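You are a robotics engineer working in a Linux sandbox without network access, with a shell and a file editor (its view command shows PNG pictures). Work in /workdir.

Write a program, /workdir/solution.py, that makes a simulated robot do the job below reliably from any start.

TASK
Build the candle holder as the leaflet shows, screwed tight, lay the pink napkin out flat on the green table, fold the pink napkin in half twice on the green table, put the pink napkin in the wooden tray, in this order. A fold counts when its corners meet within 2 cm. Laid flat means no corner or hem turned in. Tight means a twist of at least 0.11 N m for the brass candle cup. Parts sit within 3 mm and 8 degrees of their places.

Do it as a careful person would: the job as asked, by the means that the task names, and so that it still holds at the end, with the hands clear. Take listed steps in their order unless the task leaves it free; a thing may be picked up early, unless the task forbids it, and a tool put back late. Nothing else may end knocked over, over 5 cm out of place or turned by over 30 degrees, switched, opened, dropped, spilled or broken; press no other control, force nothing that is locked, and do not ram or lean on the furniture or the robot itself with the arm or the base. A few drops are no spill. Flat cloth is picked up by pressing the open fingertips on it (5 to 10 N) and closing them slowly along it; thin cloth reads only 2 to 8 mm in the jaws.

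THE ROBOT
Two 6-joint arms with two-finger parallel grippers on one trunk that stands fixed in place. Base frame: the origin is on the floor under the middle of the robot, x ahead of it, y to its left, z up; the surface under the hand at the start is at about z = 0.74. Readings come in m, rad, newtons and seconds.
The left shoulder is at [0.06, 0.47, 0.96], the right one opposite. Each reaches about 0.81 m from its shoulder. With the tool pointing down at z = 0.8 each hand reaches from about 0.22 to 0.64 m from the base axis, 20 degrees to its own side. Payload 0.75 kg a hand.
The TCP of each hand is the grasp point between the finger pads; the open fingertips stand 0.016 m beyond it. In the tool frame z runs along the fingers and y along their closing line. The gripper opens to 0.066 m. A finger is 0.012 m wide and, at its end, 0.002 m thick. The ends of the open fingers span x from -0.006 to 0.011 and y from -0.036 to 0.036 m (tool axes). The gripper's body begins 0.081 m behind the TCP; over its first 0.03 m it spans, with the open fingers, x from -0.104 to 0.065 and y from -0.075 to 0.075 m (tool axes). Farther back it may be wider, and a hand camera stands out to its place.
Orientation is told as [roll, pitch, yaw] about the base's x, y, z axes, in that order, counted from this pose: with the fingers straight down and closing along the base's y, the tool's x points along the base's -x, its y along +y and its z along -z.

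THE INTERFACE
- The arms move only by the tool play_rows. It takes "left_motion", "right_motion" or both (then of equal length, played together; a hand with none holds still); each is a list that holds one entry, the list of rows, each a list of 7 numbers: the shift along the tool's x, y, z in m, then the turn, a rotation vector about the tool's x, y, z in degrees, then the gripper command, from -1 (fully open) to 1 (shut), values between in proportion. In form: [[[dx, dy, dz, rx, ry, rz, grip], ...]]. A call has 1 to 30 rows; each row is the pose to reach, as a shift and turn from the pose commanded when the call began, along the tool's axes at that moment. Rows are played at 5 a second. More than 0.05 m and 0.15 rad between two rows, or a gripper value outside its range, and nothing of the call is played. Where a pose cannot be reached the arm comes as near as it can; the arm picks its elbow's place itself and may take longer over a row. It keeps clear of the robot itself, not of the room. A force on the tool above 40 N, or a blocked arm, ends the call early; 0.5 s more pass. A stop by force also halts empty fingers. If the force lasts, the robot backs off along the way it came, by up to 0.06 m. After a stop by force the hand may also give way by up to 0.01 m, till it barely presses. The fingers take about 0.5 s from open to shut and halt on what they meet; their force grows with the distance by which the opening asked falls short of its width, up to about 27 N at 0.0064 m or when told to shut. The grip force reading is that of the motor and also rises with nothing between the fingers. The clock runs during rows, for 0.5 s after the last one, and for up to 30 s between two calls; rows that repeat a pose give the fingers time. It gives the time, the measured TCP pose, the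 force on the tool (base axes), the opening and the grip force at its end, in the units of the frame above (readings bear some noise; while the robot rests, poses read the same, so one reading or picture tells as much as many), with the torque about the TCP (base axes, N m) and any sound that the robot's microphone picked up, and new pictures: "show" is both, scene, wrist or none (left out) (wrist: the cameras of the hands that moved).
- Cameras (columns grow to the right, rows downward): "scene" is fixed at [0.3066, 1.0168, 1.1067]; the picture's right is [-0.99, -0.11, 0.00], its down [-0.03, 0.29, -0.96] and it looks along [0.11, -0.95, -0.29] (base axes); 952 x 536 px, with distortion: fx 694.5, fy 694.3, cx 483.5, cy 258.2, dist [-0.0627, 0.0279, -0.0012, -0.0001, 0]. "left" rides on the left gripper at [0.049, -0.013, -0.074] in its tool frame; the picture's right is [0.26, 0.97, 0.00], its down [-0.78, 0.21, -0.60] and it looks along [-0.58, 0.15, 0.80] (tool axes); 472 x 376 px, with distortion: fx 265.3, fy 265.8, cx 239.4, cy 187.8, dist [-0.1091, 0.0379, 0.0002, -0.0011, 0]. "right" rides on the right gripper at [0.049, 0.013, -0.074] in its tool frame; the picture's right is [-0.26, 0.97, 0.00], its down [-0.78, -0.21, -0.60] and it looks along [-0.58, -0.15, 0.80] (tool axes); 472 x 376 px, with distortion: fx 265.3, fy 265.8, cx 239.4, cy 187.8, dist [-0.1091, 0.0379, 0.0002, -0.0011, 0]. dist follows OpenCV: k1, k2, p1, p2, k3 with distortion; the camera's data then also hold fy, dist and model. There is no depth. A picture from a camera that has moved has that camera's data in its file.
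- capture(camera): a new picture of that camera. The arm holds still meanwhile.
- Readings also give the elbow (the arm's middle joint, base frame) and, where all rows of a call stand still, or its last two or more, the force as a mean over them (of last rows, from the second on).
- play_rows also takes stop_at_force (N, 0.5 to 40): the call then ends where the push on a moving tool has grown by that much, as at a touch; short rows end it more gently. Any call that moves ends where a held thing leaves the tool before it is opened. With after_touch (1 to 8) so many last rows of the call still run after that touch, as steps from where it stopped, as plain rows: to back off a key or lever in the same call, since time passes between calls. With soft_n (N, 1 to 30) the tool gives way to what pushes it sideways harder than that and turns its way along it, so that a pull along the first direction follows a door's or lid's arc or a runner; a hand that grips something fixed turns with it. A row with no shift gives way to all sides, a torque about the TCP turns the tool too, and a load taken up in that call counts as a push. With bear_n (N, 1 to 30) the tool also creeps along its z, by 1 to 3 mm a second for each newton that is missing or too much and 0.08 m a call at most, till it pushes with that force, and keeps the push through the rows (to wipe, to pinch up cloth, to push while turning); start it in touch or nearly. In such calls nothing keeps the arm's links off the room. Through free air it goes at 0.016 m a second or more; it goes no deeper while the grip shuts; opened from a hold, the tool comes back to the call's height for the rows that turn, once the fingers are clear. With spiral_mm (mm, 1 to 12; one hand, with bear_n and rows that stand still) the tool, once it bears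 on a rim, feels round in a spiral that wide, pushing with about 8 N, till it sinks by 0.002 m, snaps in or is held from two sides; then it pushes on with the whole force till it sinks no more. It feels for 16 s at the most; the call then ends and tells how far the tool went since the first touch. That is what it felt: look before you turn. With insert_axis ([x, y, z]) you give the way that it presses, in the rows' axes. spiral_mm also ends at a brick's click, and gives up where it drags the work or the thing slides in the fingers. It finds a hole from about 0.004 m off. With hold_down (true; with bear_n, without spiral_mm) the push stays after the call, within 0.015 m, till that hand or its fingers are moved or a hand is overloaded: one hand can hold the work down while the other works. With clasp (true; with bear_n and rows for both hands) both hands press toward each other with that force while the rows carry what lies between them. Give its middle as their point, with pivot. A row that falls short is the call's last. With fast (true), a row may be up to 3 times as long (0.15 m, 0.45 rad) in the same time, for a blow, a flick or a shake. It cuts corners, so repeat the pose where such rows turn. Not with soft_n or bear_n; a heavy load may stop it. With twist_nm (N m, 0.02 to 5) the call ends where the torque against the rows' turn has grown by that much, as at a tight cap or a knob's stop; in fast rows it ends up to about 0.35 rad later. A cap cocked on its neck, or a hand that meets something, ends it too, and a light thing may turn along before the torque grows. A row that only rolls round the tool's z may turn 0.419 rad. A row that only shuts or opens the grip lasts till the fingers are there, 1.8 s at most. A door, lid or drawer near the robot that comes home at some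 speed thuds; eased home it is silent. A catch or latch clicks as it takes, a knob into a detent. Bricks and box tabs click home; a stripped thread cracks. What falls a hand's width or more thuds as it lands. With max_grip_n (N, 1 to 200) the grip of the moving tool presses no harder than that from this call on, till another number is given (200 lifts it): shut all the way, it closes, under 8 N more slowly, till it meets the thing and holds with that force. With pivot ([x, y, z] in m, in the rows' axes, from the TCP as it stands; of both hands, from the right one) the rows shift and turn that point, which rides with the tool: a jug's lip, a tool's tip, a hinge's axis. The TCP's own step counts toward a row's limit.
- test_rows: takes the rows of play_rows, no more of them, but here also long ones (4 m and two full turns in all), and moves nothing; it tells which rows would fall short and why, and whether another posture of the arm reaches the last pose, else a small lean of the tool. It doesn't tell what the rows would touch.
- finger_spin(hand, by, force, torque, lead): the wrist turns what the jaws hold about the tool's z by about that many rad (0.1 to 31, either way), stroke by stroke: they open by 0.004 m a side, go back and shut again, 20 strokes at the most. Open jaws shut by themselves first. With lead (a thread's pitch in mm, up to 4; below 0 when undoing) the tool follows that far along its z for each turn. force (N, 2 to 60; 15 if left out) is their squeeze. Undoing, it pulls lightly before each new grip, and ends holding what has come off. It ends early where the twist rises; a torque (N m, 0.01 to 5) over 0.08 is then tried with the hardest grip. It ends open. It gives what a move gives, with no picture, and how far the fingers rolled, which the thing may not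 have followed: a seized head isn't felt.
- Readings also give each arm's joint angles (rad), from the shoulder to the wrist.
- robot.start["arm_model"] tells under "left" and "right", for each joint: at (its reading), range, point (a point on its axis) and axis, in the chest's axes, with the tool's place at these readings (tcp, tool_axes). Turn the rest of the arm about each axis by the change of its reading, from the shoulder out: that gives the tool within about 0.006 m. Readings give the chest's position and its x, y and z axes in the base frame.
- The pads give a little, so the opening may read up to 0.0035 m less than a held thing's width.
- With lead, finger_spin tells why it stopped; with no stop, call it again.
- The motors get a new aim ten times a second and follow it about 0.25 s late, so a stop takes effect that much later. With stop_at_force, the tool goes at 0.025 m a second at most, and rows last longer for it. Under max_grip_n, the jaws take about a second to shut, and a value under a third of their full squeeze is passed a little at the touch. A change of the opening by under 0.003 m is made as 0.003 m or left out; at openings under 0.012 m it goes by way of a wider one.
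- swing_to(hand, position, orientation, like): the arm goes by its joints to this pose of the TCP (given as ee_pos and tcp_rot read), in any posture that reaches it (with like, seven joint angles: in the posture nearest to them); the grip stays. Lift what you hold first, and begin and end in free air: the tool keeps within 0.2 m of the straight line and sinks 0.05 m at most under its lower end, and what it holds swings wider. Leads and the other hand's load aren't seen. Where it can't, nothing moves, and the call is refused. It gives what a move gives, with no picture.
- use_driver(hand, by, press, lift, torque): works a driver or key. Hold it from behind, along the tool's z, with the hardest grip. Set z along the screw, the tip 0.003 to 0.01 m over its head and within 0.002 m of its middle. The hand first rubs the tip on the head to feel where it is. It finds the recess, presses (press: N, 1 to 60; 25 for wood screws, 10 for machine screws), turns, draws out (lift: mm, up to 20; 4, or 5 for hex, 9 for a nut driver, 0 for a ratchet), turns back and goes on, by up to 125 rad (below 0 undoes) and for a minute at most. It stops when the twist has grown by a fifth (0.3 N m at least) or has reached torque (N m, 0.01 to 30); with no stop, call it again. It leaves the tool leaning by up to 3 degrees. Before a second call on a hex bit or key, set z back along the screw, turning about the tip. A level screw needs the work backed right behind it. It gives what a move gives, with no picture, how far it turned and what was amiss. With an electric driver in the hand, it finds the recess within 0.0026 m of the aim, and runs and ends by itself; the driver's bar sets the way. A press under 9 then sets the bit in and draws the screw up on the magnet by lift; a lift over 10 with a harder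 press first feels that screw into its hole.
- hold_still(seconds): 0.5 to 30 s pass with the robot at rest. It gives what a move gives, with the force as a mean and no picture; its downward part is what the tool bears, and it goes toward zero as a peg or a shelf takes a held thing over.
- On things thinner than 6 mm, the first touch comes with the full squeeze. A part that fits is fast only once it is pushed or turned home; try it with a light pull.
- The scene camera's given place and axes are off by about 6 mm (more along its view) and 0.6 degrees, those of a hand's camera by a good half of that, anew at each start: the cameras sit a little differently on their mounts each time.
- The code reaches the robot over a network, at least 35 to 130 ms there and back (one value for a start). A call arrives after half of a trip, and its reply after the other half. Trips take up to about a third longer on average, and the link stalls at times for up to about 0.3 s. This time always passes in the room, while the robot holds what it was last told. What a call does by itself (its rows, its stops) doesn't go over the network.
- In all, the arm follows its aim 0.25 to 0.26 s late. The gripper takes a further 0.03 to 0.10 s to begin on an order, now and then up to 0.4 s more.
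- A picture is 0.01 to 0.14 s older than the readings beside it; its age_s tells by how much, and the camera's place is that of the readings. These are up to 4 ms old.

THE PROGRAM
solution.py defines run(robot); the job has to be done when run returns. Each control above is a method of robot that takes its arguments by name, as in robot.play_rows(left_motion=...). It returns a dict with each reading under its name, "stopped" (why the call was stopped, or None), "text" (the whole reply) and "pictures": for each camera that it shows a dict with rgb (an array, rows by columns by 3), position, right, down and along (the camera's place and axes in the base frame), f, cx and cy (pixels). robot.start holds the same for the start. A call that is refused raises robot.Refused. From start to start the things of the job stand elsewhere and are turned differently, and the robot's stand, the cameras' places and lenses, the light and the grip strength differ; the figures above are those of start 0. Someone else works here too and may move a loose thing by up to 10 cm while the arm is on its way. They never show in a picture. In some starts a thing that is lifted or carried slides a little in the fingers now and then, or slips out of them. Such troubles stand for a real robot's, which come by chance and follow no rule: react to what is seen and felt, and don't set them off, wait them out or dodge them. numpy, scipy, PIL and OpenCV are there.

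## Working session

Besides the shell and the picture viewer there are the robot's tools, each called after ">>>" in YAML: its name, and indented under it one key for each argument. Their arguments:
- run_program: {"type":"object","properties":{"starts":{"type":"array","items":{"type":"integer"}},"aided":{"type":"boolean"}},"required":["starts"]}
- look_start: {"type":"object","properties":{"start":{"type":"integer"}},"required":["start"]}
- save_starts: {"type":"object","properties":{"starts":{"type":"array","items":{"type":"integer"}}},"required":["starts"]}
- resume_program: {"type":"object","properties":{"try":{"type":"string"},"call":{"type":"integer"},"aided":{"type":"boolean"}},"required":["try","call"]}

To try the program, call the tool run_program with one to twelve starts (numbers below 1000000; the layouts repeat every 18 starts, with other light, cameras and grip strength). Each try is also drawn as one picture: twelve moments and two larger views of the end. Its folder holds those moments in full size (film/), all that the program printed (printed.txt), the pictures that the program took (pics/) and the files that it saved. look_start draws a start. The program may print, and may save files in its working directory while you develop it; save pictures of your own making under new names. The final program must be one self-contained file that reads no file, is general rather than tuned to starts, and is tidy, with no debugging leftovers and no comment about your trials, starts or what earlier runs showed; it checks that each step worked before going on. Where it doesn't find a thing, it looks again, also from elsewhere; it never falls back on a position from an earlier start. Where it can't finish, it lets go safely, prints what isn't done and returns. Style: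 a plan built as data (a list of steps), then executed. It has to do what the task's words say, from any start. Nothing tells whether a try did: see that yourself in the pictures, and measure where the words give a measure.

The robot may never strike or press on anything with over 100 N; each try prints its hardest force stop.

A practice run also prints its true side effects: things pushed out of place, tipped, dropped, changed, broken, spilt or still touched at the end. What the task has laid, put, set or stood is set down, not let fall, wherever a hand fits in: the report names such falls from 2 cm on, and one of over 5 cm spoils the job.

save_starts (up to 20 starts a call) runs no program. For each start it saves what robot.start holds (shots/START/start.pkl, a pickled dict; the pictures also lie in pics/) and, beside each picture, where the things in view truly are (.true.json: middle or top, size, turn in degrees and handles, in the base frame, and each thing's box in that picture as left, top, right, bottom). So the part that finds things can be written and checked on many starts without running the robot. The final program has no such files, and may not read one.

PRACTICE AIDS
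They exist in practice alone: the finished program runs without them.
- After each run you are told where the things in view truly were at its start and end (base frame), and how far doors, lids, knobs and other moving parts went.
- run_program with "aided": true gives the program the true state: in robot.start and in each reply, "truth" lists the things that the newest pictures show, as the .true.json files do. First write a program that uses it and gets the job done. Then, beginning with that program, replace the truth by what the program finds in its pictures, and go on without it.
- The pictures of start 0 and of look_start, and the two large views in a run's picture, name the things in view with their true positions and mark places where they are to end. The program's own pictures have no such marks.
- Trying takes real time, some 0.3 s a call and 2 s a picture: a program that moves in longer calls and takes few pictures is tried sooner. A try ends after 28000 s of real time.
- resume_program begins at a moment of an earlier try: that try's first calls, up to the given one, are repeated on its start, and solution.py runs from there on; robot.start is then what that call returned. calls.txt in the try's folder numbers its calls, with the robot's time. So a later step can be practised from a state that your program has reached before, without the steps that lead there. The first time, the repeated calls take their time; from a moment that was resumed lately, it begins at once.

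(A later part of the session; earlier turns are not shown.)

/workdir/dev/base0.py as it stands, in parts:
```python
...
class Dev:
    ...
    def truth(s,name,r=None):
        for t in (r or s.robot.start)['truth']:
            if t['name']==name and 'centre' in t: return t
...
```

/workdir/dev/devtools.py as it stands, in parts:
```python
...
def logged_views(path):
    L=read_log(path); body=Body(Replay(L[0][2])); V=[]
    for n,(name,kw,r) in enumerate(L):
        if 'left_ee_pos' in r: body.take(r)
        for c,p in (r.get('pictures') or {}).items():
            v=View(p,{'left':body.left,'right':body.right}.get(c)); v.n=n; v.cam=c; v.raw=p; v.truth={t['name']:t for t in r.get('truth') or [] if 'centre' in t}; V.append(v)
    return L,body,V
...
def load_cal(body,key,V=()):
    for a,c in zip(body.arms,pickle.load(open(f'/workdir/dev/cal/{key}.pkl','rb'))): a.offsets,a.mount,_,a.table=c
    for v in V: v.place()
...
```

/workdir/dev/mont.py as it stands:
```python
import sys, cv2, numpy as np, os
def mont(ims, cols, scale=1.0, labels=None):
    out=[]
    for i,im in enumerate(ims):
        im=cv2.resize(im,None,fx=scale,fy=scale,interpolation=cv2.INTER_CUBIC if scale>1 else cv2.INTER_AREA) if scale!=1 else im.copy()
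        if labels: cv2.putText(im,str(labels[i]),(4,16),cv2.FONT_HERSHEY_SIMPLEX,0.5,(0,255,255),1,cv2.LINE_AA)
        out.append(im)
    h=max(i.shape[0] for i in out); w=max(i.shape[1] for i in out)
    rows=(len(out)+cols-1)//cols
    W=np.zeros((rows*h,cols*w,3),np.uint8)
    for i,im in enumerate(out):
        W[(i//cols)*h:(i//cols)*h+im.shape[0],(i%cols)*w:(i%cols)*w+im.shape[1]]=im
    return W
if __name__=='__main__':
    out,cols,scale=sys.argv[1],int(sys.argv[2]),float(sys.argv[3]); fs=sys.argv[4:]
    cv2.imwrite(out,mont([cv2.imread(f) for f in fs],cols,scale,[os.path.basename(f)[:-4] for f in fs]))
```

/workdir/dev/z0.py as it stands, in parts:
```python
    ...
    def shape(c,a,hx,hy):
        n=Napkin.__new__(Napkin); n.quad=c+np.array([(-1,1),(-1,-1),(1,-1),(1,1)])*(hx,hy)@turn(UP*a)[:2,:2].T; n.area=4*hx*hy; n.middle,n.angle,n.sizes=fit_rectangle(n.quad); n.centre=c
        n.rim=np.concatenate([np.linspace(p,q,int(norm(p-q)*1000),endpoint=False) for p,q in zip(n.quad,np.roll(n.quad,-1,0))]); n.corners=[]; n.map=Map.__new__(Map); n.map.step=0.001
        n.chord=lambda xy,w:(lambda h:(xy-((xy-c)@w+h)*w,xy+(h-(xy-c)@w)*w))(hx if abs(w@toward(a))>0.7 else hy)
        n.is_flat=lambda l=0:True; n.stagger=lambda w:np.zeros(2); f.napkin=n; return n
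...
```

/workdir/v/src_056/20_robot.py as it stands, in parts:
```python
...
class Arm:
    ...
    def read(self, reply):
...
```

```bash
cd /workdir; grep -n -A1 -E '^W (grip|hand) candle cup' runs/05[3-6]_start*/dev.txt | grep -E 'W (grip|hand)' | sed 's/runs\///; s/dev.txt//' | cut -c1-120 | head -120; ls runs/056_start19/pics | head -5; ls dev
```

```text
055_start18/:233:W grip candle cup 0.0251 [ 0.91 -0.73 -1.92]
055_start18/:235:W hand candle cup [ 0.0004  0.0004 -0.    ] 0.88
055_start18/:261:W grip candle cup 0.0267 [ 3.59 -1.73 -2.16]
055_start18/:263:W hand candle cup [ 0.0005  0.0003 -0.    ] 0.89
055_start18/:265:W hand candle cup [ 0.0004 -0.0001 -0.    ] 0.89
055_start18/:269:W hand candle cup [ 0.0002  0.0003 -0.    ] 0.89
055_start18/:290:W grip candle cup 0.0267 [-2.11  1.86 -1.41]
055_start18/:305:W grip candle cup 0.0248 [-0.22  0.66 -2.09]
055_start18/:320:W grip candle cup 0.0267 [-6.96  3.89  1.03]
055_start18/:335:W grip candle cup 0.0251 [ 0.59 -0.09 -2.76]
055_start20/:238:W grip candle cup 0.0265 [1.4  0.02 1.36]
055_start20/:240:W hand candle cup [ 0.0001 -0.0008  0.    ] 0.88
055_start20/:267:W grip candle cup 0.0265 [-5.12  2.01  1.65]
055_start20/:269:W hand candle cup [ 0.0002 -0.0009 -0.    ] 0.9
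055_start20/:271:W hand candle cup [ 0.0002 -0.0009 -0.    ] 0.9
055_start20/:275:W hand candle cup [ 0.0004 -0.0004  0.    ] 0.9
055_start20/:298:W grip candle cup 0.0265 [-2.5  -0.06  2.64]
055_start20/:313:W grip candle cup 0.0247 [-1.98 -0.58 -1.74]
055_start20/:328:W grip candle cup 0.0265 [ 0.01 -0.36 -1.75]
055_start20/:343:W grip candle cup 0.0247 [-1.23  0.06 -0.75]
055_start21/:253:W grip candle cup 0.0246 [ 4.23 -0.83 -1.68]
055_start21/:255:W hand candle cup [0.0008 0.0012 0.    ] 0.91
055_start21/:257:W hand candle cup [0.0004 0.0016 0.    ] 0.91
055_start21/:261:W hand candle cup [0.0005 0.0003 0.    ] 0.89
055_start21/:282:W grip candle cup 0.0246 [-1.29 -0.4  -2.51]
055_start21/:297:W grip candle cup 0.0254 [-5.13  2.01  0.67]
055_start21/:312:W grip candle cup 0.0261 [-6.44  0.97  0.11]
055_start21/:327:W grip candle cup 0.025 [-4.8   1.85  1.26]
055_start23/:314:W grip candle cup 0.0248 [ 2.56 -2.94 -1.77]
055_start23/:316:W hand candle cup [-0.0044  0.0008 -0.    ] 0.91
055_start23/:321:W grip candle cup 0.0248 [-4.02  2.95  2.64]
055_start23/:323:W hand candle cup [0.0014 0.0005 0.    ] 0.91
055_start23/:356:W grip candle cup 0.0256 [ 0.03  0.02 -2.04]
055_start23/:378:W grip candle cup 0.0254 [ 2.69 -2.33 -2.28]
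055_start23/:402:W grip candle cup 0.0258 [ 1.34  0.05 -2.74]
055_start23/:425:W grip candle cup 0.0258 [ 0.67 -0.21 -3.28]
055_start23/:467:W grip candle cup 0.0246 [ 0.37  0.55 -1.37]
055_start23/:496:W grip candle cup 0.0266 [ 2.36 -1.67 -1.79]
055_start23/:498:W hand candle cup [ 0.0011  0.0007 -0.    ] 0.91
055_start23/:500:W hand candle cup [ 0.0011  0.0007 -0.    ] 0.91
055_start23/:504:W hand candle cup [-0.      0.0004  0.    ] 0.91
055_start23/:525:W grip candle cup 0.0248 [ 4.45 -0.8  -1.79]
055_start23/:540:W grip candle cup 0.0266 [-0.02  0.67 -1.95]
055_start23/:555:W grip candle cup 0.0248 [ 4.74 -1.11 -1.55]
055_start23/:570:W grip candle cup 0.0266 [-0.15  0.62 -1.89]
055_start24/:267:W grip candle cup 0.026 [ 7.29 -0.68 -2.64]
055_start24/:269:W hand candle cup [-0.0012 -0.0012 -0.0001] 0.93
055_start24/:293:W grip candle cup 0.0252 [-6.79  1.48  2.37]
055_start24/:295:W hand candle cup [-0.0009 -0.0014 -0.    ] 0.9
055_start24/:297:W hand candle cup [-0.0009 -0.0014 -0.    ] 0.9
055_start24/:327:W grip candle cup 0.0264 [ 4.1  -0.8  -1.79]
055_start24/:329:W hand candle cup [-0.0028 -0.0013 -0.    ] 0.91
055_start24/:331:W hand candle cup [-0.0028 -0.0013 -0.    ] 0.91
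055_start24/:335:W hand candle cup [-0.0002 -0.002   0.    ] 0.91
055_start24/:356:W grip candle cup 0.0264 [-4.64  1.87  0.66]
055_start24/:371:W grip candle cup 0.0248 [-5.79  0.58  1.38]
055_start24/:385:W grip candle cup 0.0258 [ 1.41  0.09 -1.63]
055_start24/:400:W grip candle cup 0.0264 [ 4.05 -1.29 -1.24]
055_start25/:265:W grip candle cup 0.0262 [-0.13  0.39 -1.86]
055_start25/:267:W hand candle cup [ 0.0024 -0.0003 -0.    ] 0.89
055_start25/:269:W hand candle cup [ 0.0024 -0.0003 -0.    ] 0.89
055_start25/:273:W hand candle cup [0. 0. 0.] 0.9
055_start25/:294:W grip candle cup 0.0247 [ 2.28 -0.37 -2.69]
055_start25/:309:W grip candle cup 0.0264 [ 1.4   0.28 -1.8 ]
055_start25/:324:W grip candle cup 0.0247 [-1.43 -0.55  2.3 ]
055_start25/:339:W grip candle cup 0.0264 [ 7.83  0.26 -2.06]
055_start26/:251:W grip candle cup 0.026 [ 1.36 -2.1  -1.86]
055_start26/:253:W hand candle cup [ 0.0021  0.0006 -0.    ] 0.89
055_start26/:255:W hand candle cup [ 0.0021  0.0006 -0.    ] 0.89
055_start26/:259:W hand candle cup [-0.0003  0.0003  0.    ] 0.89
055_start26/:284:W grip candle cup 0.0242 [-6.96  4.07  2.07]
055_start26/:299:W grip candle cup 0.0 [ 8.8  -6.23 -3.64]
055_start26/:322:W grip candle cup 0.0266 [ 7.59 -5.2  -0.73]
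055_start26/:333:W grip candle cup 0.0266 [ 2.74 -1.72 -1.55]
055_start26/:348:W grip candle cup 0.0249 [-10.19   6.39   0.83]
055_start26/:363:W grip candle cup 0.0266 [ 4.45 -2.41 -1.21]
055_start27/:398:W grip candle cup 0.0246 [12.56 -6.05 -3.06]
055_start27/:400:W hand candle cup [-0.0027  0.0007  0.0001] 0.9
055_start27/:423:W grip candle cup 0.0246 [ 9.67 -1.08 -0.42]
055_start27/:425:W hand candle cup [-0.0003  0.0005  0.    ] 0.89
055_start27/:427:W hand candle cup [-0.0003  0.0005  0.    ] 0.89
055_start27/:431:W hand candle cup [0. 0. 0.] 0.89
055_start27/:453:W grip candle cup 0.0254 [ 0.04 -0.36 -1.48]
055_start27/:468:W grip candle cup 0.0265 [ 7.38 -2.79 -2.01]
055_start27/:483:W grip candle cup 0.0254 [ 0.52  0.23 -1.91]
055_start27/:498:W grip candle cup 0.0265 [ 5.87 -2.85 -1.81]
055_start30/:269:W grip candle cup 0.0265 [ 6.37 -1.08 -1.92]
055_start30/:271:W hand candle cup [ 0.0008 -0.0001 -0.    ] 0.9
055_start30/:273:W hand candle cup [ 0.0008 -0.0001 -0.    ] 0.9
055_start30/:277:W hand candle cup [-0.0001  0.0004 -0.    ] 0.91
055_start30/:301:W grip candle cup 0.026 [-0.83 -0.69 -1.61]
055_start30/:316:W grip candle cup 0.025 [ 5.94  1.23 -2.32]
055_start30/:331:W grip candle cup 0.0265 [ 0.68  0.32 -1.71]
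055_start30/:346:W grip candle cup 0.0245 [ 6.72  1.85 -1.26]
055_start30/:361:W grip candle cup 0.0265 [ 3.36  0.95 -1.73]
055_start31/:232:W grip candle cup 0.0248 [ 7.31 -2.07 -2.23]
055_start31/:234:W hand candle cup [ 0.0059 -0.0023 -0.0001] 0.87
055_start31/:239:W grip candle cup 0.0248 [ 5.23 -2.21 -1.63]
055_start31/:241:W hand candle cup [ 0.0013 -0.0021 -0.    ] 0.87
055_start31/:245:W hand candle cup [-0.0005 -0.0025  0.    ] 0.88
055_start31/:268:W grip candle cup 0.0249 [-8.46 -1.24  0.96]
055_start31/:283:W grip candle cup 0.0267 [-0.46 -0.51 -2.47]
055_start31/:298:W grip candle cup 0.025 [ 1.29  0.49 -1.88]
055_start31/:313:W grip candle cup 0.0267 [ 2.33 -0.8  -2.2 ]
055_start31/:332:W grip candle cup 0.0253 [ 3.19  0.61 -1.8 ]
055_start32/:230:W grip candle cup 0.0263 [-0.67  0.14 -1.8 ]
055_start32/:232:W hand candle cup [0.002  0.0002 0.    ] 0.9
055_start32/:234:W hand candle cup [0.002  0.0002 0.    ] 0.9
055_start32/:238:W hand candle cup [0.0004 0.0012 0.    ] 0.9
055_start32/:259:W grip candle cup 0.0245 [ 8.36  0.03 -1.2 ]
055_start32/:273:W grip candle cup 0.0266 [ 6.83 -0.31 -0.89]
055_start32/:288:W grip candle cup 0.0245 [ 2.5   0.35 -2.81]
055_start32/:302:W grip candle cup 0.0263 [ 3.06 -0.76 -1.99]
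055_start34/:256:W grip candle cup 0.0248 [ 3.18 -1.01  2.58]
055_start34/:258:W hand candle cup [-0.0011  0.0006  0.    ] 0.91
055_start34/:260:W hand candle cup [-0.0011  0.0006  0.    ] 0.91
055_start34/:264:W hand candle cup [-0.0004  0.0001  0.    ] 0.91
055_start34/:298:W grip candle cup 0.0248 [ 5.69 -1.24 -2.27]
055_start34/:321:W grip candle cup 0.0252 [-7.12  4.18  3.48]
055_start34/:342:W grip candle cup 0.0252 [-6.68  4.68  4.26]
000_left.json
000_left.png
000_right.json
000_right.png
000_scene.json
a1.py
a2.py
a3.py
a4.py
a5.py
a6.py
a7.py
a9.py
b1.py
b10.py
b11.py
b12.py
b13.py
b2.py
b3.py
b4.py
b5.py
b6.py
b7.py
b8.py
b9.py
ba.py
ba2.py
base0.py
c1.py
c2.py
c3.py
cal
cal15.pkl
cal16.pkl
cal2.pkl
cal6.pkl
camu.py
cl.py
count
d1.py
d10.py
d11.py
d12.py
d2.py
d3.py
d4.py
d5.py
d6.py
d7.py
d8.py
d9.py
devtools.py
e1.py
e2.py
ed.py
f1.py
f11.py
f2.py
f3.py
f4.py
f5.py
f6.py
f7.py
f8.py
f9.py
fake.py
fr.py
g1.py
g10.py
g11.py
g12.py
g13.py
g14.py
g2.py
g3.py
g4.py
g5.py
g6.py
g7.py
g8.py
g9.py
h1.py
h2.py
h3.py
h4.py
h5.py
h6.py
k1.py
k2.py
k3.py
k4.py
l1.py
l2.py
l3.py
layouts.py
lib.py
m1.py
mk.sh
mont.py
n.sh
n1.py
n2.py
n3.py
n4.py
p1.py
p2.py
p3.py
p4.py
p5.py
p6.py
p7.py
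p8.py
p9.py
pics.py
q1.py
q2.py
q3.py
q4.py
q5.py
q6.py
r1.py
r2.py
rep.sh
rep2.sh
rep3.sh
s.py
s2.py
s3.py
show.py
t1.py
t10.py
t11.py
t12.py
t13.py
t14.py
t15.py
t16.py
t2.py
t3.py
t4.py
t5.py
t6.py
t7.py
t8.py
t9.py
tables.pkl
variant.txt
w.sh
w1.py
x1.py
x10.py
x11.py
x2.py
x3.py
x4.py
x5.py
x6.py
x7.py
x8.py
x9.py
y1.py
y2.py
z0.py
z0b.py
z0c.py
z0d.py
z1.py
z10.py
z11.py
z12.py
z2.py
z3.py
z4.py
z5.py
z6.py
z7.py
z8.py
z9.py
```

```bash
cd /workdir; cat > dev/c19.py <<'E'
exec(open('/workdir/dev/lib.py').read())
L,b,V=logged_views('/workdir/runs/056_start19'); load_cal(b,'19',V)
ims=[]
for v in V:
    if v.n in (248,250,261,283,291):
        im=v.rgb[...,::-1].copy(); t=v.truth.get('brass candle cup'); print(v.n,t and t['centre'], t and t.get('size'))
        ims.append(im)
ims.append(ims[0]*0)
cv2.imwrite('v/a.png',np.vstack([np.hstack(ims[:3]),np.hstack(ims[3:])]))
for n in (257,260,265,290,295,299,300): print(n,L[n][2]['left_ee_pos'],L[n][2]['left_tcp_rot'])
E
cat dev/lib.py | head -20; python3 dev/c19.py
```

```text
import glob
exec(''.join(open(f).read() for f in sorted(glob.glob('/workdir/src/*.py'))+['/workdir/dev/devtools.py']))
import sys; sys.path.insert(0,"/workdir/dev")
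from mont import mont
def bgr(x): return np.ascontiguousarray(x[:,:,::-1])
248 [0.474, 0.417, 0.755] [0.028, 0.028, 0.03]
250 [0.474, 0.417, 0.755] [0.028, 0.028, 0.03]
261 [0.474, 0.417, 0.755] [0.028, 0.028, 0.03]
283 [0.493, 0.405, 0.755] [0.028, 0.028, 0.03]
291 [0.493, 0.405, 0.755] [0.028, 0.028, 0.03]
257 [0.476, 0.419, 0.7592] [-0.009, -0.522, -0.653]
260 [0.4727, 0.4172, 0.775] [-0.023, -0.499, -0.641]
265 [0.4664, 0.4219, 0.7763] [-0.019, -0.508, -0.639]
290 [0.493, 0.4068, 0.7759] [-0.019, -0.606, -1.199]
295 [0.4903, 0.4152, 0.7772] [-0.014, -0.606, -1.201]
299 [0.4468, 0.4493, 0.7826] [0.033, -0.601, 0.983]
300 [0.4478, 0.4507, 0.7764] [0.014, -0.616, 0.992]
```

View /workdir/v/a.png

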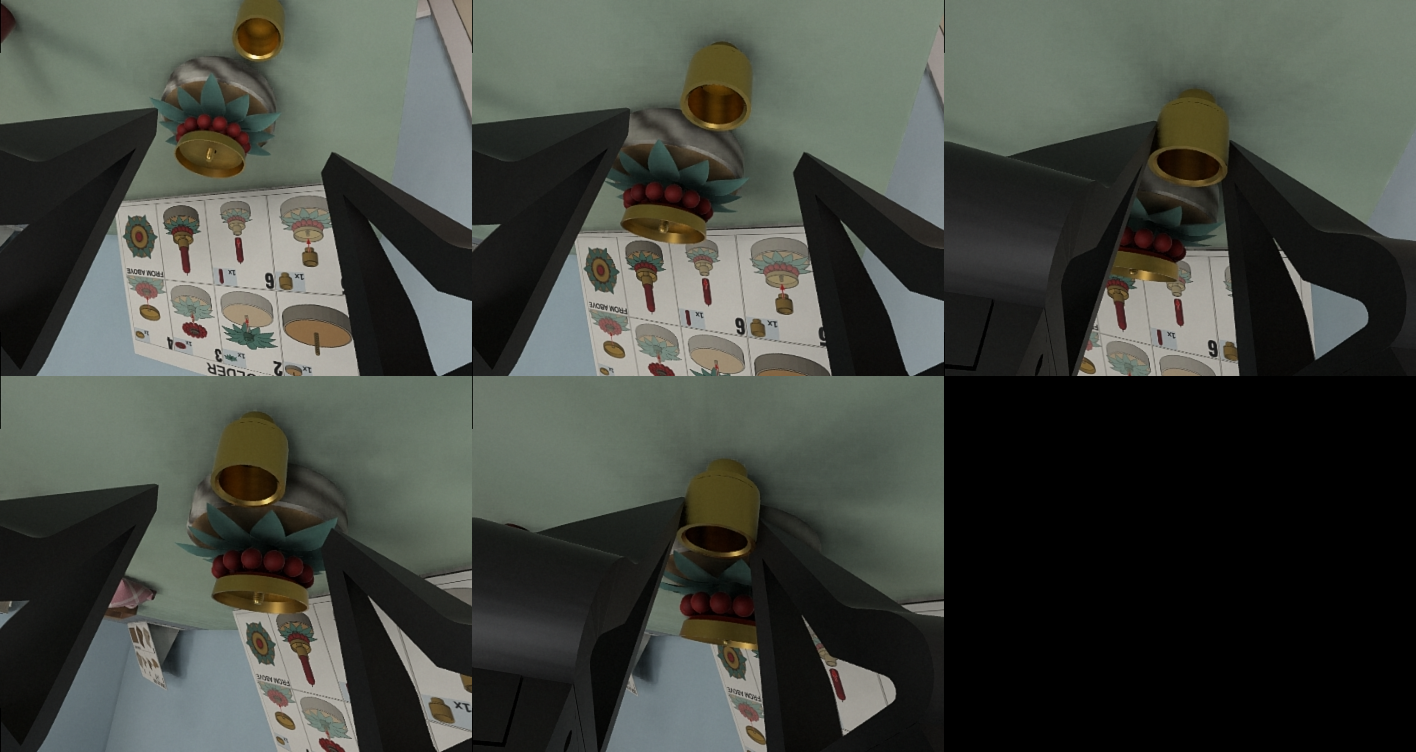

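```bash
cd /workdir; grep -h -E '^W hand candle cup' runs/05[0-6]_start*/dev.txt | awk '{gsub(/[\[\]]/," "); if ($5>0.003||$5<-0.003||$8<0.8) print}' ; grep -n -E '^W|slip|left the|thud' runs/056_start23/dev.txt | cut -c1-230 | head -60
```

```text
W hand candle cup  -0.0044  0.0008 -0.      0.91
W hand candle cup   0.0059 -0.0023 -0.0001  0.87
W hand candle cup   0.0083 -0.0027 -0.0046  0.65
W hand candle cup   0.0099 -0.001  -0.0067  0.65
W hand candle cup  -0.0003 -0.0028  0.0002  0.71
W hand candle cup   0.0058 -0.0004 -0.0009  0.84
W hand candle cup   0.0057 -0.0008 -0.0022  0.75
W hand candle cup   0.0045 -0.0005 -0.0001  0.86
28:W STEP find the napkin
33:W STEP pull the napkin off the parts
35:W STEP set the foot where there is room
39:W sight birch foot [0.624 0.286] 1.0 0.94 [ 0.     -0.004  -0.0005]
42:W near birch foot [0.624 0.287] 0.93 [0.    0.001] [ 0.     -0.005  -0.0005]
49:W touch birch foot [-0.0016  0.0012  0.    ] [-12.    4.7   8.5]
52:W grip birch foot 0.0046 [ 1.7  -0.31 -0.39]
57:W put birch foot [0.3559 0.482  0.7398] [-8.5  0.4 15.8] [ 0.1437  0.0058 -0.9896]
61:W STEP find the stud
68:W stack birch foot [0.3587 0.4818] [ 0.0005 -0.0005] 0.94 [-0.0007 -0.0028 -0.0005]
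69:W STEP put the leaf collar on the stud
73:W sight leaf collar [0.501 0.442] 1.0 0.89 [-0.001 -0.004  0.   ]
76:W near leaf collar [0.501 0.442] 0.87 [0. 0.] [-0.001 -0.004  0.   ]
84:W touch leaf collar [ 0.0018 -0.0009  0.0014] [-10.1   0.    9.9]
87:W grip leaf collar 0.0158 [ 1.55 -0.58 -1.13]
89:W hand leaf collar [-0.0008  0.0001  0.    ] 0.84
93:W hand leaf collar [ 0.0004  0.0004 -0.    ] 0.83
94:  [76] t=109.3 rt=239 play_rows  l:5 [0.3908, 0.4701, 0.8475] F[1.1, 0.2, 1.4] Tz0.0 w0.0 stopped in row 4 (left hand): the held thing left the tool; the commanded pose is now the measured one
95:W AGAIN the leaf collar has slipped out
96:W STEP put the leaf collar on the stud
103:W stack birch foot [0.3587 0.482 ] [ 0.001  -0.0015] 0.93 [-0.0007 -0.003  -0.0005]
107:W sight leaf collar [0.44   0.4554] 1.0 0.86 [-0.002  -0.0034  0.009 ]
111:W sight leaf collar [0.438  0.4574] 1.0 0.88 [-0.     -0.0054  0.009 ]
114:W near leaf collar [0.438  0.4594] 0.86 [0.    0.002] [-0.     -0.0074  0.009 ]
122:W touch leaf collar [ 0.0023 -0.0017  0.0146] [-2.2  0.   3.6]
124:W AGAIN a finger came down on something beside the leaf collar
125:W STEP put the leaf collar on the stud
132:W stack birch foot [0.3577 0.4823] [ 0.     -0.0005] 0.94 [ 0.0003 -0.0033 -0.0005]
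136:W sight leaf collar [0.441  0.4514] 1.0 0.88 [ 0.001  -0.0054  0.008 ]
139:W near leaf collar [0.442  0.4534] 0.86 [0.001 0.002] [-0.     -0.0074  0.008 ]
146:W touch leaf collar [ 0.0056 -0.0004  0.0106] [-0.6  0.2  4. ]
148:W AGAIN a finger came down on something beside the leaf collar
149:W STEP put the leaf collar on the stud
156:W stack birch foot [0.3567 0.4825] [ 0.001  -0.0005] 0.94 [ 0.0003 -0.0025 -0.0005]
160:W sight leaf collar [0.439  0.4524] 1.0 0.88 [-0.     -0.0054  0.008 ]
163:W near leaf collar [0.438  0.4544] 0.86 [-0.001  0.002] [ 0.001  -0.0074  0.008 ]
171:W touch leaf collar [0.0075 0.0002 0.0097] [-3.8  1.6 38.9]
173:W AGAIN a finger came down on something beside the leaf collar
174:W STEP put the leaf collar on the stud
181:W stack birch foot [0.3539 0.4833] [-0.0005 -0.0005] 0.94 [ 0.0001 -0.0033 -0.0005]
185:W sight leaf collar [0.436  0.4514] 1.0 0.87 [-0.     -0.0044  0.008 ]
188:W near leaf collar [0.436  0.4534] 0.86 [0.    0.002] [-0.     -0.0064  0.008 ]
195:W touch leaf collar [ 0.0053 -0.0003  0.0104] [-0.5 -0.1  2.5]
197:W AGAIN a finger came down on something beside the leaf collar
198:W STEP put the leaf collar on the stud
205:W stack birch foot [0.3527 0.4838] [ 0.0005 -0.001 ] 0.94 [-0.0007 -0.0028 -0.0005]
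209:W sight leaf collar [0.434  0.4534] 1.0 0.88 [-0.     -0.0054  0.009 ]
212:W near leaf collar [0.433  0.4544] 0.87 [-0.001  0.001] [ 0.001  -0.0064  0.009 ]
219:W touch leaf collar [ 0.0056 -0.0003  0.0104] [-1.  -1.   3.4]
221:W AGAIN a finger came down on something beside the leaf collar
222:W STEP put the leaf collar on the stud
229:W stack birch foot [0.3502 0.4838] [ 0.001 -0.001] 0.94 [-0.0002 -0.0028 -0.0005]
233:W sight leaf collar [0.431  0.4534] 1.0 0.87 [-0.     -0.0044  0.009 ]
236:W near leaf collar [0.43   0.4564] 0.87 [-0.001  0.003] [ 0.001  -0.0074  0.009 ]
242:W touch leaf collar [0.0052 0.0003 0.0113] [ 0.7 -0.7  1.4]
244:W AGAIN a finger came down on something beside the leaf collar
245:W STEP put the leaf collar on the stud
252:W stack birch foot [0.3484 0.4843] [ 0.0005 -0.001 ] 0.94 [-0.0004 -0.0033 -0.0005]
256:W sight leaf collar [0.427  0.4544] 1.0 0.88 [-0.     -0.0044  0.009 ]
259:W near leaf collar [0.426  0.4564] 0.86 [-0.001  0.002] [ 0.001  -0.0064  0.009 ]
```

View /workdir/runs/056_start23/film.png

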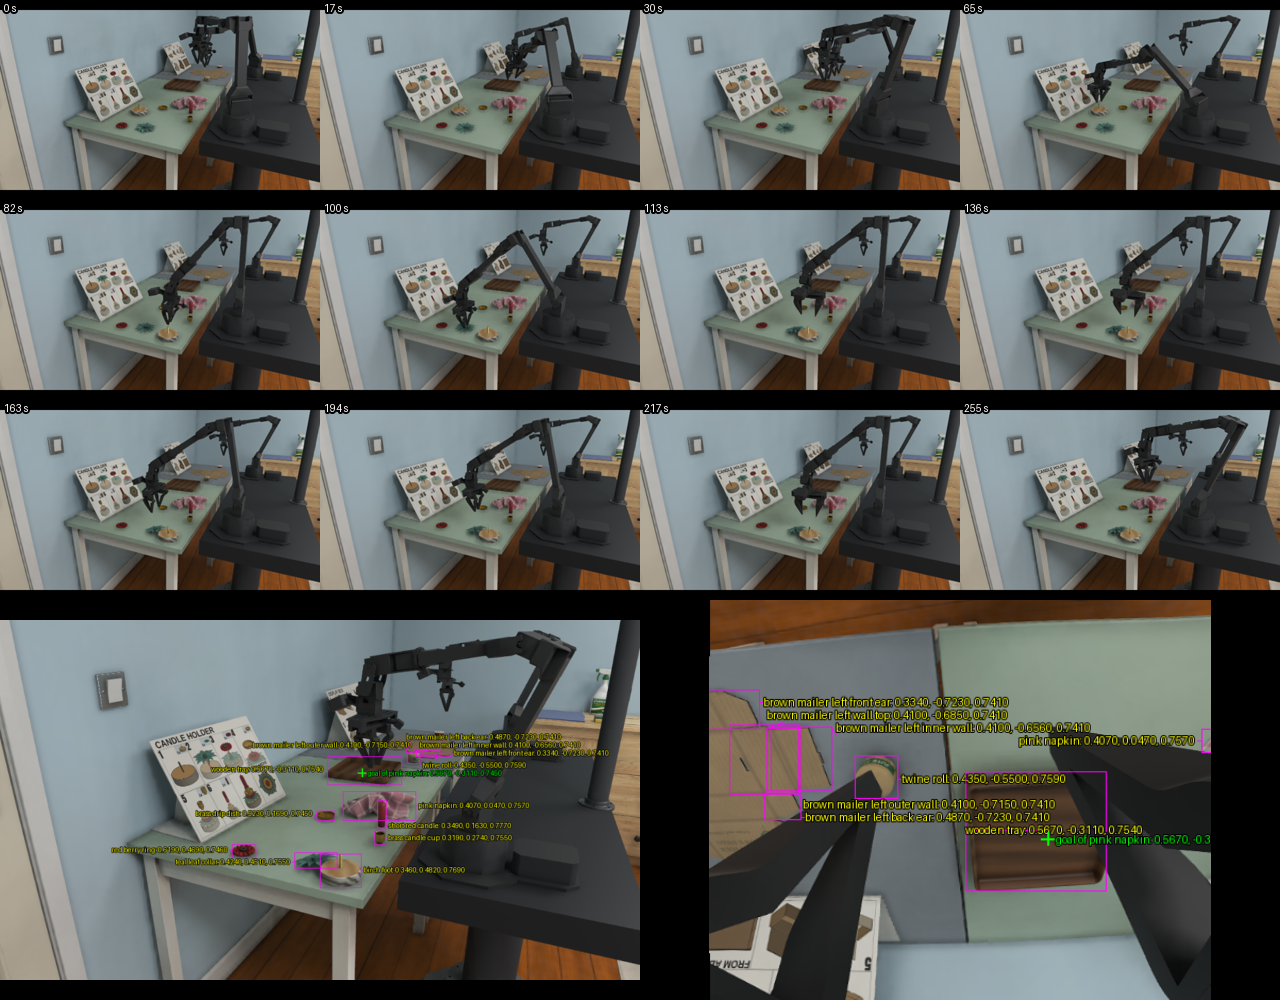

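```bash
cd /workdir; for s in 33 35 39 24; do echo "== $s"; awk '/^W STEP/{p=($0 ~ /fold the napkin/)} p&&/^(W|LOOK)/' runs/056_start$s/dev.txt | grep -v -E '^W (e|line|fold|pinch)' | cut -c1-250 | sed 's/array//g'; done
```

```text
== 33
W STEP fold the napkin in half
W carried [0.002, 0.002] [[541, 259, 1], [544, 250, 2], [594, -64, 15], [584, -61, 15]]
W carried [0.002, 0.002] [[487, 258, 2], [496, 254, 4], [554, -61, 10], [548, -61, 1]]
LOOK 474 rt 1417 area 0.521 [162. 316. 158. 313.] [355. 351.] [168. 332.] [0] True 0.51 0.756 [[487, 257, 2], [495, 253, 4], [555, -61, 10], [548, -62, 1]]
W STEP fold the napkin in half again
W slid None [([-5., -2., -3.]), ([11., -5., -4.])] [([  9., -10.,   2.]), ([ 7., 12., -1.])] 0.0133 0.0017 9
W held 0.0024 0.0017 [[425, 220, 2], [429, 214, 3], [498, -37, 7], [489, -55, 1]]
W carried [0.002, 0.0017] [[574, -38, 2], [583, -30, 4], [615, -48, 13], [586, -62, 1]]
W carried [0.002, 0.0017] [[552, 7, 1], [561, 12, 1], [583, 25, 1], [565, -19, 3]]
LOOK 502 rt 1599 area 0.279 [154. 146. 162. 152.] [216. 218.] [184. 179.] [0] True 0.28 0.786 [[551, 7, 1], [561, 12, 1], [583, 25, 1], [565, -19, 3]]
W AGAIN the corners of the napkin do not meet
W STEP fold the napkin in half
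W carried [0.002, 0.002] [[598, -63, 7], [533, 250, 5], [536, 246, 13], [603, -55, 19]]
W carried [0.002, 0.002] [[555, -68, 2], [493, 247, 1], [491, 240, 6], [547, -61, 12]]
LOOK 576 rt 1978 area 0.511 [160. 320. 154. 312.] [357. 348.] [167. 332.] [0] True 0.5 0.752 [[559, -73, 2], [489, 241, 1], [487, 233, 6], [552, -66, 12]]
W STEP fold the napkin in half again
W slid None [([ 1., -4., -2.]), ([11., -5.,  1.])] [([ 2., -4.,  8.]), ([ 5.,  7., -5.])] 0.0129 0.0031 10
W held 0.0041 0.0027 [[492, -75, 2], [438, 203, 1], [445, 189, 4], [482, -68, 11]]
W carried [0.0041, 0.0031] [[609, -16, 8], [591, 0, 6], [598, 23, 39], [605, -23, 19]]
W carried [0.0041, 0.0027] [[570, 35, 3], [565, 35, 1], [548, 88, 1], [558, 34, 13]]
LOOK 604 rt 2152 area 0.288 [174. 159. 161. 154.] [237. 221.] [182. 183.] [0] True 0.29 0.76 [[569, 37, 3], [564, 36, 1], [546, 89, 1], [556, 35, 13]]
W AGAIN the corners of the napkin do not meet
== 35
W STEP fold the napkin in half
W carried [0.0019, 0.0019] [[540, 252, 7], [613, -52, 5], [612, -57, 4], [527, 252, 1]]
W carried [0.0019, 0.0019] [[510, 245, 2], [561, -64, 5], [557, -75, 6], [512, 245, 1]]
LOOK 409 rt 1221 area 0.502 [157. 319. 152. 310.] [351. 350.] [165. 330.] [0] True 0.51 0.754 [[509, 243, 2], [561, -64, 5], [557, -75, 5], [510, 244, 1]]
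W STEP fold the napkin in half again
W slid None [([ 2., -3.,  0.]), ([14., -4.,  4.])] [([ 4., -5.,  4.]), ([ 8., 12., -4.])] 0.0128 0.0016 6
W held 0.0038 0.0016 [[447, 205, 2], [488, -64, 5], [489, -74, 7], [452, 210, 1]]
W carried [0.0037, 0.0016] [[598, -45, 9], [619, -54, 21], [611, -59, 8], [609, -51, 4]]
W carried [0.0037, 0.0016] [[568, 2, 1], [575, 5, 12], [576, 0, 11], [574, -2, 1]]
LOOK 443 rt 1413 area 0.253 [155. 154. 157. 147.] [213. 221.] [168. 162.] [0] True 0.26 0.763 [[568, 2, 1], [575, 5, 11], [576, 0, 11], [574, -2, 1]]
W STEP fold the napkin in half
W carried [0.0017, 0.0019] [[557, 259, 6], [617, -54, 15], [614, -53, 19], [538, 254, 1]]
W carried [0.0017, 0.0019] [[504, 259, 4], [565, -55, 5], [554, -60, 4], [501, 257, 1]]
LOOK 654 rt 2517 area 0.504 [160. 310. 154. 305.] [342. 349.] [168. 329.] [0] True 0.5 0.756 [[503, 259, 4], [564, -55, 5], [553, -60, 4], [500, 257, 1]]
W STEP fold the napkin in half again
W slid None [([-1., -4.,  1.]), ([ 9., -5., -2.])] [([ 10., -10.,   5.]), ([ 6., 11., -4.])] 0.0147 0.003 12
W held 0.0031 0.003 [[443, 223, 4], [508, -38, 6], [501, -49, 6], [443, 226, 1]]
W carried [0.003, 0.0029] [[603, 16, 16], [635, -17, 40], [619, -28, 15], [598, 9, 5]]
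W carried [0.003, 0.0029] [[566, 43, 2], [570, 53, 9], [571, 26, 9], [572, 20, 1]]
LOOK 688 rt 2698 area 0.267 [165. 156. 147. 154.] [218. 221.] [175. 172.] [0] True 0.27 0.766 [[565, 43, 2], [570, 54, 9], [571, 26, 8], [572, 20, 1]]
== 39
W STEP fold the napkin in half
W carried [0.0024, 0.002] [[601, -58, 10], [543, 259, 5], [520, 253, 8], [564, -37, 21]]
W carried [0.0024, 0.002] [[562, -60, 6], [497, 253, 2], [488, 253, 1], [538, -44, 1]]
LOOK 720 rt 2734 area 0.511 [163. 313. 159. 298.] [339. 352.] [168. 327.] [0] True 0.51 0.755 [[561, -60, 6], [496, 254, 2], [488, 254, 1], [537, -44, 1]]
W STEP fold the napkin in half again
W slid None [([ 1., -4.,  0.]), ([14., -3., -1.])] [([ 8., -8.,  9.]), ([10., 14., -6.])] 0.0126 0.0034 9
W held 0.0024 0.0031 [[485, -58, 7], [443, 214, 2], [439, 213, 1], [463, -42, 1]]
W carried [0.002, 0.0031] [[600, -31, 15], [577, -9, 7], [586, -25, 6], [575, -30, 26]]
W carried [0.002, 0.0031] [[568, 27, 13], [560, 34, 1], [561, 29, 1], [541, 26, 3]]
LOOK 748 rt 2886 area 0.252 [161. 148. 153. 153.] [215. 220.] [166. 161.] [0] True 0.26 0.759 [[568, 27, 13], [560, 34, 1], [561, 29, 1], [541, 26, 3]]
W LEFT ['late']
== 24
W STEP fold the napkin in half
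W carried [0.0019, 0.0024] [[501, 244, 15], [580, -49, 25], [604, -54, 12], [522, 253, 21]]
W carried [0.0019, 0.0024] [[439, 224, 1], [534, -62, 1], [559, -67, 8], [465, 233, 13]]
LOOK 634 rt 2208 area 0.522 [160. 320. 161. 305.] [349. 354.] [168. 333.] [0] True 0.5 0.753 [[440, 225, 1], [533, -61, 1], [558, -67, 8], [466, 233, 13]]
W STEP fold the napkin in half again
W slid stopped in row 3 (right hand): the held thing left the tool; the commanded pose is now the measured one [([46., 16., -3.]), ([44.,  9., -3.])] [([-11.,  10.,   1.]), ([-1., -3.,  1.])] 0.05 0.0007 27
W slid None [([ 4.,  4., -3.]), ([-0., -2., -3.])] [([ 8., -7.,  0.]), ([ 4., 12., -5.])] 0.0145 0.0007 28
W held 0.0037 0.0007 [[419, 196, 1], [504, -46, 1], [529, -43, 6], [444, 195, 14]]
W AGAIN the fingers have not got both layers
W STEP fold the napkin in half again
LOOK 658 rt 2343 area 0.491 [159. 318. 159. 284.] [339. 341.] [171. 332.] [0] True 0.47 0.755 [[405, 204, 1], [496, -68, 1], [521, -69, 6], [432, 207, 13]]
W slid None [([ 1.,  1., -2.]), ([ 5., -2.,  0.])] [([ 7., -5.,  4.]), ([ 7., 12., -4.])] 0.0128 0.0024 18
W held 0.0128 0.0024 [[330, 166, 1], [414, -84, 1], [434, -85, 9], [355, 173, 13]]
W AGAIN the fingers have not got both layers
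W STEP fold the napkin in half again
LOOK 681 rt 2471 area 0.478 [161. 291. 158. 291.] [333. 331.] [166. 319.] [0] True 0.47 0.757 [[327, 180, 1], [417, -101, 1], [439, -103, 7], [353, 187, 13]]
W AGAIN the napkin lies out of reach for folding
```

```bash
cd /workdir; cat src/60_napkin_seeing.py; cat src/80_plan.py
```

```text
# --------------------------------------------------------------------------------------------
# Seeing the napkin
# --------------------------------------------------------------------------------------------

SIDE = 0.32             # of the napkin
CHECK = 0.0394          # the spacing of its white lines
SOUND = np.array([0.4, 0.6])    # the least that a flat corner shows of its tip, and the least fit of its white lines
HEM_GAP = 0.05          # of the fingers as they pinch a hem


def line_offset(view, xy, way):
    """How far in this direction from a place the nearest white line across it runs, or 0 if none shows."""
    offsets, along = np.arange(-0.017, 0.0171, 0.0005), np.arange(-0.03, 0.03, 0.001)
    places = xy + offsets[:, None, None] * way + along[:, None] * across(way)
    points = np.dstack([places, np.full(places.shape[:2], TABLE_Z + 0.003)])
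    tint = view.sample(view.tint, points)
    good = (view.sample(view.free.astype(np.float32), points) > 0.99) & is_cloth(tint)
    good = good.mean(0) > 0.95
    if good.sum() < 8:
        return 0.0
    red = np.convolve(np.median(tint[:, good, 0], 1), np.ones(9) / 9, "valid")
    return offsets[4 + red.argmin()] if np.median(red) - red.min() > 0.05 else 0.0


def edge_offset(view, xy, way):
    """How far in this direction from a place the cloth ends, or 0 if that does not show."""
    offsets = np.arange(-0.02, 0.0201, 0.001)
    places = xy + offsets[:, None, None] * way + offsets[:, None] * across(way)
    points = np.dstack([places, np.full(places.shape[:2], TABLE_Z + 0.003)])
    votes = (view.sample(view.free.astype(np.float32), points) > 0.99) * (2.0 * is_cloth(view.sample(view.tint, points)) - 1)
    return offsets[(votes.sum(1).cumsum() - 2e4 * offsets ** 2).argmax()]


def corner_pattern(steps, shifts):
    """The redness of a flat corner at these distances from its hems, with the first white lines this far inside them."""
    inside = np.clip(steps / 0.001 + 0.5, 0, 1)
    lines = [np.clip(2.7 - np.abs((steps - shift + CHECK / 2) % CHECK - CHECK / 2) / 0.001, 0, 1) for shift in shifts]
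    return cv2.GaussianBlur((np.outer(inside, inside) * (1 - 0.55 * np.maximum.outer(*lines))).astype(np.float32), (0, 0), 1.2)


class Corner:
    """A corner of the napkin's outline, with the directions of its two sides: the second lies left of the first."""

    def __init__(self, xy, first, second, index):
        self.xy, self.first, self.second, self.index = xy, first, second, index
        self.score = 0.0


class Napkin:
    """The napkin as it lies, from views of the hands' cameras."""

    def __init__(self, views, centre, half=0.3):
        self.map = top = Map(views, centre, half)
        pink = grown(grown(top.anywhere(is_pink), -2), 9)
        mask = grown(grown(pink & is_cloth(top.tint), 3), -3)
        mask = grown(grown(mask, -2), 2)
        if mask.sum() < 3000:
            raise Again("the napkin is not in view")
        self.rim = top.outline(mask)
        self.mask = np.zeros(mask.shape, np.uint8)
        cv2.fillPoly(self.mask, [np.round((self.rim - top.origin)[:, ::-1] / top.step).astype(np.int32)], 1)
        self.area = self.mask.sum() * top.step ** 2
        self.centre = top.xy[self.mask > 0].mean(0)
        self.whole = top.read(grown(top.known, -3), self.rim).mean() > 0.99
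        self.corners = self.find_corners()
        self.quad = self.find_quad()
        self.middle, self.angle, self.sizes = fit_rectangle(self.rim)

    def bend(self, steps):
        """How far the rim turns to the left at each of its places, over this many steps to either side."""
        ahead, behind = np.roll(self.rim, -steps, 0) - self.rim, self.rim - np.roll(self.rim, steps, 0)
        return wrap(np.arctan2(ahead[:, 1], ahead[:, 0]) - np.arctan2(behind[:, 1], behind[:, 0]))

    def find_quad(self):
        """The four places on the rim that span most: near left, near right, far right and far left."""
        quad = self.rim[(self.rim @ [[-1, -1, 1, 1], [1, -1, -1, 1]]).argmax(0)]
        for k in list(range(4)) * 3:
            quad[k] = self.rim[(self.rim @ across(quad[k - 1] - quad[k - 3])).argmax()]
        return np.roll(quad, -int((quad @ [-1, 1]).argmax()), 0)

    def hems(self, way):
        """The likeliest ends of a hem that faces this way, or of a sound one beside it: a score and two steps along the rim."""
        count = len(self.rim)
        worth, sound = 0.5 * np.clip(self.bend(28), 0, 1.5), np.zeros(count, bool)
        for corner in self.corners:
            worth[corner.index] += 0.1 + corner.score
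            sound[corner.index] = corner.score > 0.45
        ends = np.union1d(np.arange(0, count, 14), [corner.index for corner in self.corners]).astype(int)
        first, last = (grid.ravel() for grid in np.meshgrid(ends, ends))
        steps = (last - first) % count
        length, facing = steps * self.map.step, unit(self.rim[last] - self.rim[first]) @ across(way)
        sound = sound[first] & sound[last] & (np.abs(length - SIDE + 0.005) < 0.025)
        score = worth[first] + worth[last] + 2 * facing - 0.5 * ((length - 0.3) / 0.07) ** 2 + 1.8 * sound
        spread = self.area > 0.72 * SIDE ** 2
        if spread:      # what is turned in comes out best if it trails, so the hem should run between the short sides
            longer = self.sides - (np.roll(self.sides, 1) + np.roll(self.sides, -1)) / 2
            apart = (self.rim[first] + self.rim[last])[:, None] - self.quad - np.roll(self.quad, 1, 0)
            score += np.clip(longer / 0.009, -4, 2.5)[np.linalg.norm(apart, axis=2).argmin(1)]
        order = np.argsort(-score)
        order = order[((length > 0.18) & (length < 0.42) & (facing > np.where(sound | spread, -0.25, 0.3)))[order]][:90]
        return list(zip(score[order], first[order], first[order] + steps[order]))

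    def depth(self, xy):
        """How far inside the rim a place lies."""
        return cv2.pointPolygonTest(self.rim.astype(np.float32), tuple(xy), True)

    def spot(self, end, way):
        """Going this way along the rim from a hem's end, the first place where both open fingers stand well on the cloth.

        Returns how far that is, the place, and the rim's direction there.
        """
        for steps in range(31, 56, 3):
            before, here, after = self.rim[(end + way * steps + np.array([-18, 0, 18])) % len(self.rim)]
            line = unit(after - before)
            place = here + 0.012 * across(line)
            if min(self.depth(place + side * HEM_GAP / 2 * line) for side in (1, -1)) > 0.007:
                break
        return steps * self.map.step, place, line

    def spots(self, first, last, hem):
        """The same for both ends of a hem, that of the left hand first."""
        return [np.array(own) for own in zip(*[self.spot(first, 1), self.spot(last, -1)][::-hem])]

    @property
    def sides(self):
        return np.linalg.norm(self.quad - np.roll(self.quad, 1, 0), axis=1)

    @property
    def diagonals(self):
        return np.linalg.norm(self.quad[:2] - self.quad[2:], axis=1)

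    def meeting(self, index, near, far):
        """Where the sides to either hand of a step along the rim meet, if they do, and their directions from there."""
        lines = []
        for way in (1, -1):
            points = self.rim[(index + way * np.arange(near, far)) % len(self.rim)]
            direction = np.linalg.svd(points - points.mean(0), full_matrices=False)[2][0]
            lines.append((points.mean(0), direction * np.sign(direction @ (points[-1] - points[0]))))
        (a, first), (b, second) = lines
        if across(first) @ second < 0.6:
            return self.rim[index], first, second
        return a + first * np.linalg.solve(np.c_[first, -second], b - a)[0], first, second

    def match_corner(self, xy):
        """How much of a flat corner's tip shows at this place on the rim, and how well the white lines fit one."""
        xy, first, second = self.meeting(int(np.linalg.norm(self.rim - xy, axis=1).argmin()), 20, 75)
        wide, top, fits = 0.001 * np.arange(-15, 66), self.map, []
        steps = wide[7:-7]
        least, both = np.minimum.outer(steps, steps), np.add.outer(steps, steps)
        tip, inside = (least > 0.0015) & (both < 0.0165), least > 0.0035
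        patterns = [corner_pattern(steps, shifts) for shifts in itertools.product((0.0008, 0.005), repeat=2)]
        for tint, seen in zip(top.tints, top.seen):
            red = top.read(np.where(seen, tint[..., 0], top.tint[..., 0]), xy + wide[:, None, None] * first + wide[:, None] * second)
            red = np.clip(red, 0, 0.55)
            scores = np.array([cv2.matchTemplate(red, pattern, cv2.TM_CCOEFF_NORMED) for pattern in patterns])
            k, i, j = np.unravel_index(scores.argmax(), scores.shape)
            pattern, red = patterns[k], red[i:i + len(steps), j:j + len(steps)]
            gain, base = np.polyfit(pattern.ravel(), red.ravel(), 1)
            if gain > 0.05 and red[inside].std() > 1e-4:
                fits.append((scores.max(), (red - base)[tip].sum() / (gain * pattern)[tip].sum(), np.corrcoef(red[inside], pattern[inside])[0, 1]))
        return (max(fits)[1], max(fit[2] for fit in fits)) if fits else (0.0, 0.0)

    def tips(self):
        """The same for the four corners of the quad."""
        return np.array([self.match_corner(xy) for xy in self.quad])

    def chord(self, xy, way):
        """The ends of the straight cut through the napkin that passes this place in this direction."""
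        steps = np.arange(-0.25, 0.25, 0.001)
        places = xy + steps[:, None, None] * way + np.linspace(-0.02, 0.02, 9)[:, None] * across(way)
        inside = steps[self.map.read(self.mask, places).mean(1) > 0.5]
        return xy + inside[0] * way, xy + inside[-1] * way

    def worst_corner(self):
        """The way from the middle to the corner that is most likely turned in."""
        return self.quad[(self.tips / SOUND).min(1).argmin()] - self.centre

    def is_open(self):
        """Whether it is spread out, but for its corners."""
        return self.area > 0.915 * SIDE ** 2 and self.sides.min() > SIDE - 0.055

    def is_flat(self, leeway=0.0):
        """A corner or hem that is turned in would shorten a side or a diagonal, blunt a tip or shift the white lines."""
        return (self.area > 0.955 * SIDE ** 2 and self.sides.min() > SIDE - 0.02 - leeway
                and self.diagonals.min() > 1.414 * SIDE - 0.0165 - leeway and (self.tips > SOUND - 12 * leeway).all())

    def is_folded(self, *sizes, leeway=0.021):
        """Whether it fills a rectangle of about these sizes. Layers that do not meet would cover more."""
        spare = np.sort(self.sizes) - sorted(sizes)
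        return -0.015 < spare.min() and spare.max() < leeway and abs(self.area - math.prod(sizes)) < 0.0036

    def find_corners(self):
        """The sharp turns of the outline, scored by how much they look like a true corner lying flat."""
        rim, bend, corners = self.rim, self.bend(18), []
        peak = bend >= np.max([np.roll(bend, k) for k in range(-12, 13)], 0)
        for index in np.flatnonzero(peak & (bend > 0.7)):
            xy, first, second = self.meeting(index, 5, 34)
            corner = Corner(xy if norm(xy - rim[index]) < 0.01 else rim[index], first, second, index)
            corner.score = self.likeness(corner) * math.exp(-(first @ second / 0.4) ** 2)
            corners.append(corner)
        return sorted(corners, key=lambda corner: -corner.score)

    def likeness(self, corner):
        """How well the white lines near a corner run along both of its sides, as they do at a hem."""
        steps = np.arange(0.002, 0.056, 0.002)
        u, v = np.meshgrid(steps, steps, indexing="ij")
        places = corner.xy + u[..., None] * corner.first + v[..., None] * corner.second
        best = 0.0
        for tint, seen in zip(self.map.tints, self.map.seen):
            white = -np.clip(self.map.read(tint[..., 0], places), 0.15, 0.55)
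            if self.map.read(seen, places).mean() < 0.97 or white.std() < 1e-4:
                continue
            lines = [np.exp(-(((steps - shift + CHECK / 2) % CHECK - CHECK / 2) / 0.0035) ** 2)
                     for shift in np.arange(-0.002, 0.008, 0.002)]
            for a in lines:
                for b in lines:
                    best = max(best, np.corrcoef(np.maximum.outer(a, b).ravel(), white.ravel())[0, 1])
        return best
# --------------------------------------------------------------------------------------------
# The plan
# --------------------------------------------------------------------------------------------

@dataclasses.dataclass(eq=False)
class Step:
    """One step of the job. Its action checks its own result and raises if that is amiss."""

    name: str
    action: object
    recover: object = None  # what is done before another try
    undone: str = None      # the step to go back to when the work so far no longer holds
    tries: int = 8


def make_plan(builder, folder):
    build, relook, flat = builder.recover, folder.recover, "lay the napkin out flat"
    return [Step("find the napkin", folder.find_napkin),
            Step("pull the napkin off the parts", folder.uncover, relook),
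            Step("set the foot where there is room", builder.set_foot, build),
            Step("find the stud", builder.look_at_holder, build),
            Step("put the leaf collar on the stud", functools.partial(builder.thread, COLLAR), build),
            Step("put the berry ring on the stud", functools.partial(builder.thread, RING), build),
            Step("put the drip dish on the stud", functools.partial(builder.thread, DISH), build),
            Step("screw the candle cup tight", builder.screw_cup, build),
            Step("move the holder out of the way", builder.clear_holder, build),
            Step("stand the candle in its cup", builder.stand_candle, build),
            Step("find room for the napkin", folder.choose_site, relook),
            Step(flat, folder.lay_flat, folder.let_go, tries=20),
            Step("fold the napkin in half", folder.fold_once, relook, flat),
            Step("fold the napkin in half again", folder.fold_again, relook, flat),
            Step("find the tray", folder.find_tray),
            Step("put the napkin in the tray", folder.put_in_tray, relook, flat)]


def make_ending(builder, folder):
    """The steps that leave the hands empty and clear, however far the job has got."""
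    return [Step("set the part in the hand aside", builder.put_aside, tries=2),
            Step("let go of the part", builder.put_down, tries=2),
            Step("let go of the napkin", folder.let_go, tries=2),
            Step("take the hands clear", functools.partial(park, builder.body), tries=2)]


def execute(plan):
    """Do the steps in their order, trying again after a mishap. Returns the names of those that are not done."""
    names, mishaps, index, mend = [step.name for step in plan], dict.fromkeys(plan, 0), 0, None
    while index < len(plan):
        step = plan[index]
        say("W STEP", step.name)
        try:
            try:
                if mend:
                    mend()
                step.action()
            except (ValueError, IndexError, cv2.error) as error:
                say("W ERROR", __import__("traceback").format_exc())
                raise Again("the pictures make no sense") from error
            index, mend = index + 1, None
        except Failed as trouble:
            say("W AGAIN", trouble)
            print(f"{step.name}: {trouble}")
            mishaps[step] += 1
            if not isinstance(trouble, Again) or mishaps[step] == step.tries:
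                break
            if isinstance(trouble, Undone):
                index, mend = names.index(step.undone), None
            else:
                mend = step.recover
    return names[index:]


def run(robot):
    body = Body(robot)
    try:
        room = Room(*calibrate(body))
    except Failed as trouble:
        print("Nothing is done:", trouble)
        return
    builder, folder = Builder(body, room), Folder(body, room)
    left = execute(make_plan(builder, folder))
    for step in make_ending(builder, folder):
        left += execute([step])
    print("Not done: " + "; ".join(left) if left else "All is done.")
```

```bash
cd /workdir; cat > dev/c20.py <<'E'
import cv2,numpy as np,sys
ims=[]
for s in sys.argv[1:]:
    r,n=s.split(':'); im=cv2.imread(f'/workdir/runs/{r[:3]}_start{r[4:]}/nap{int(n):03d}.png')
    c=im.shape[0]//2; h=180
    im=im[c-h:c+h,c-h:c+h].copy(); cv2.putText(im,s,(5,15),0,0.5,(255,255,255),1); ims.append(im)
while len(ims)%4: ims.append(ims[0]*0)
cv2.imwrite('/workdir/v/a.png',np.vstack([np.hstack(ims[i:i+4]) for i in range(0,len(ims),4)]))
E
python3 dev/c20.py 056_33:474 056_33:502 056_33:576 056_33:604 056_35:654 056_35:688 056_39:720 056_39:748 056_24:634 056_35:409 056_35:443 056_24:658
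```

```text
(no output)
```

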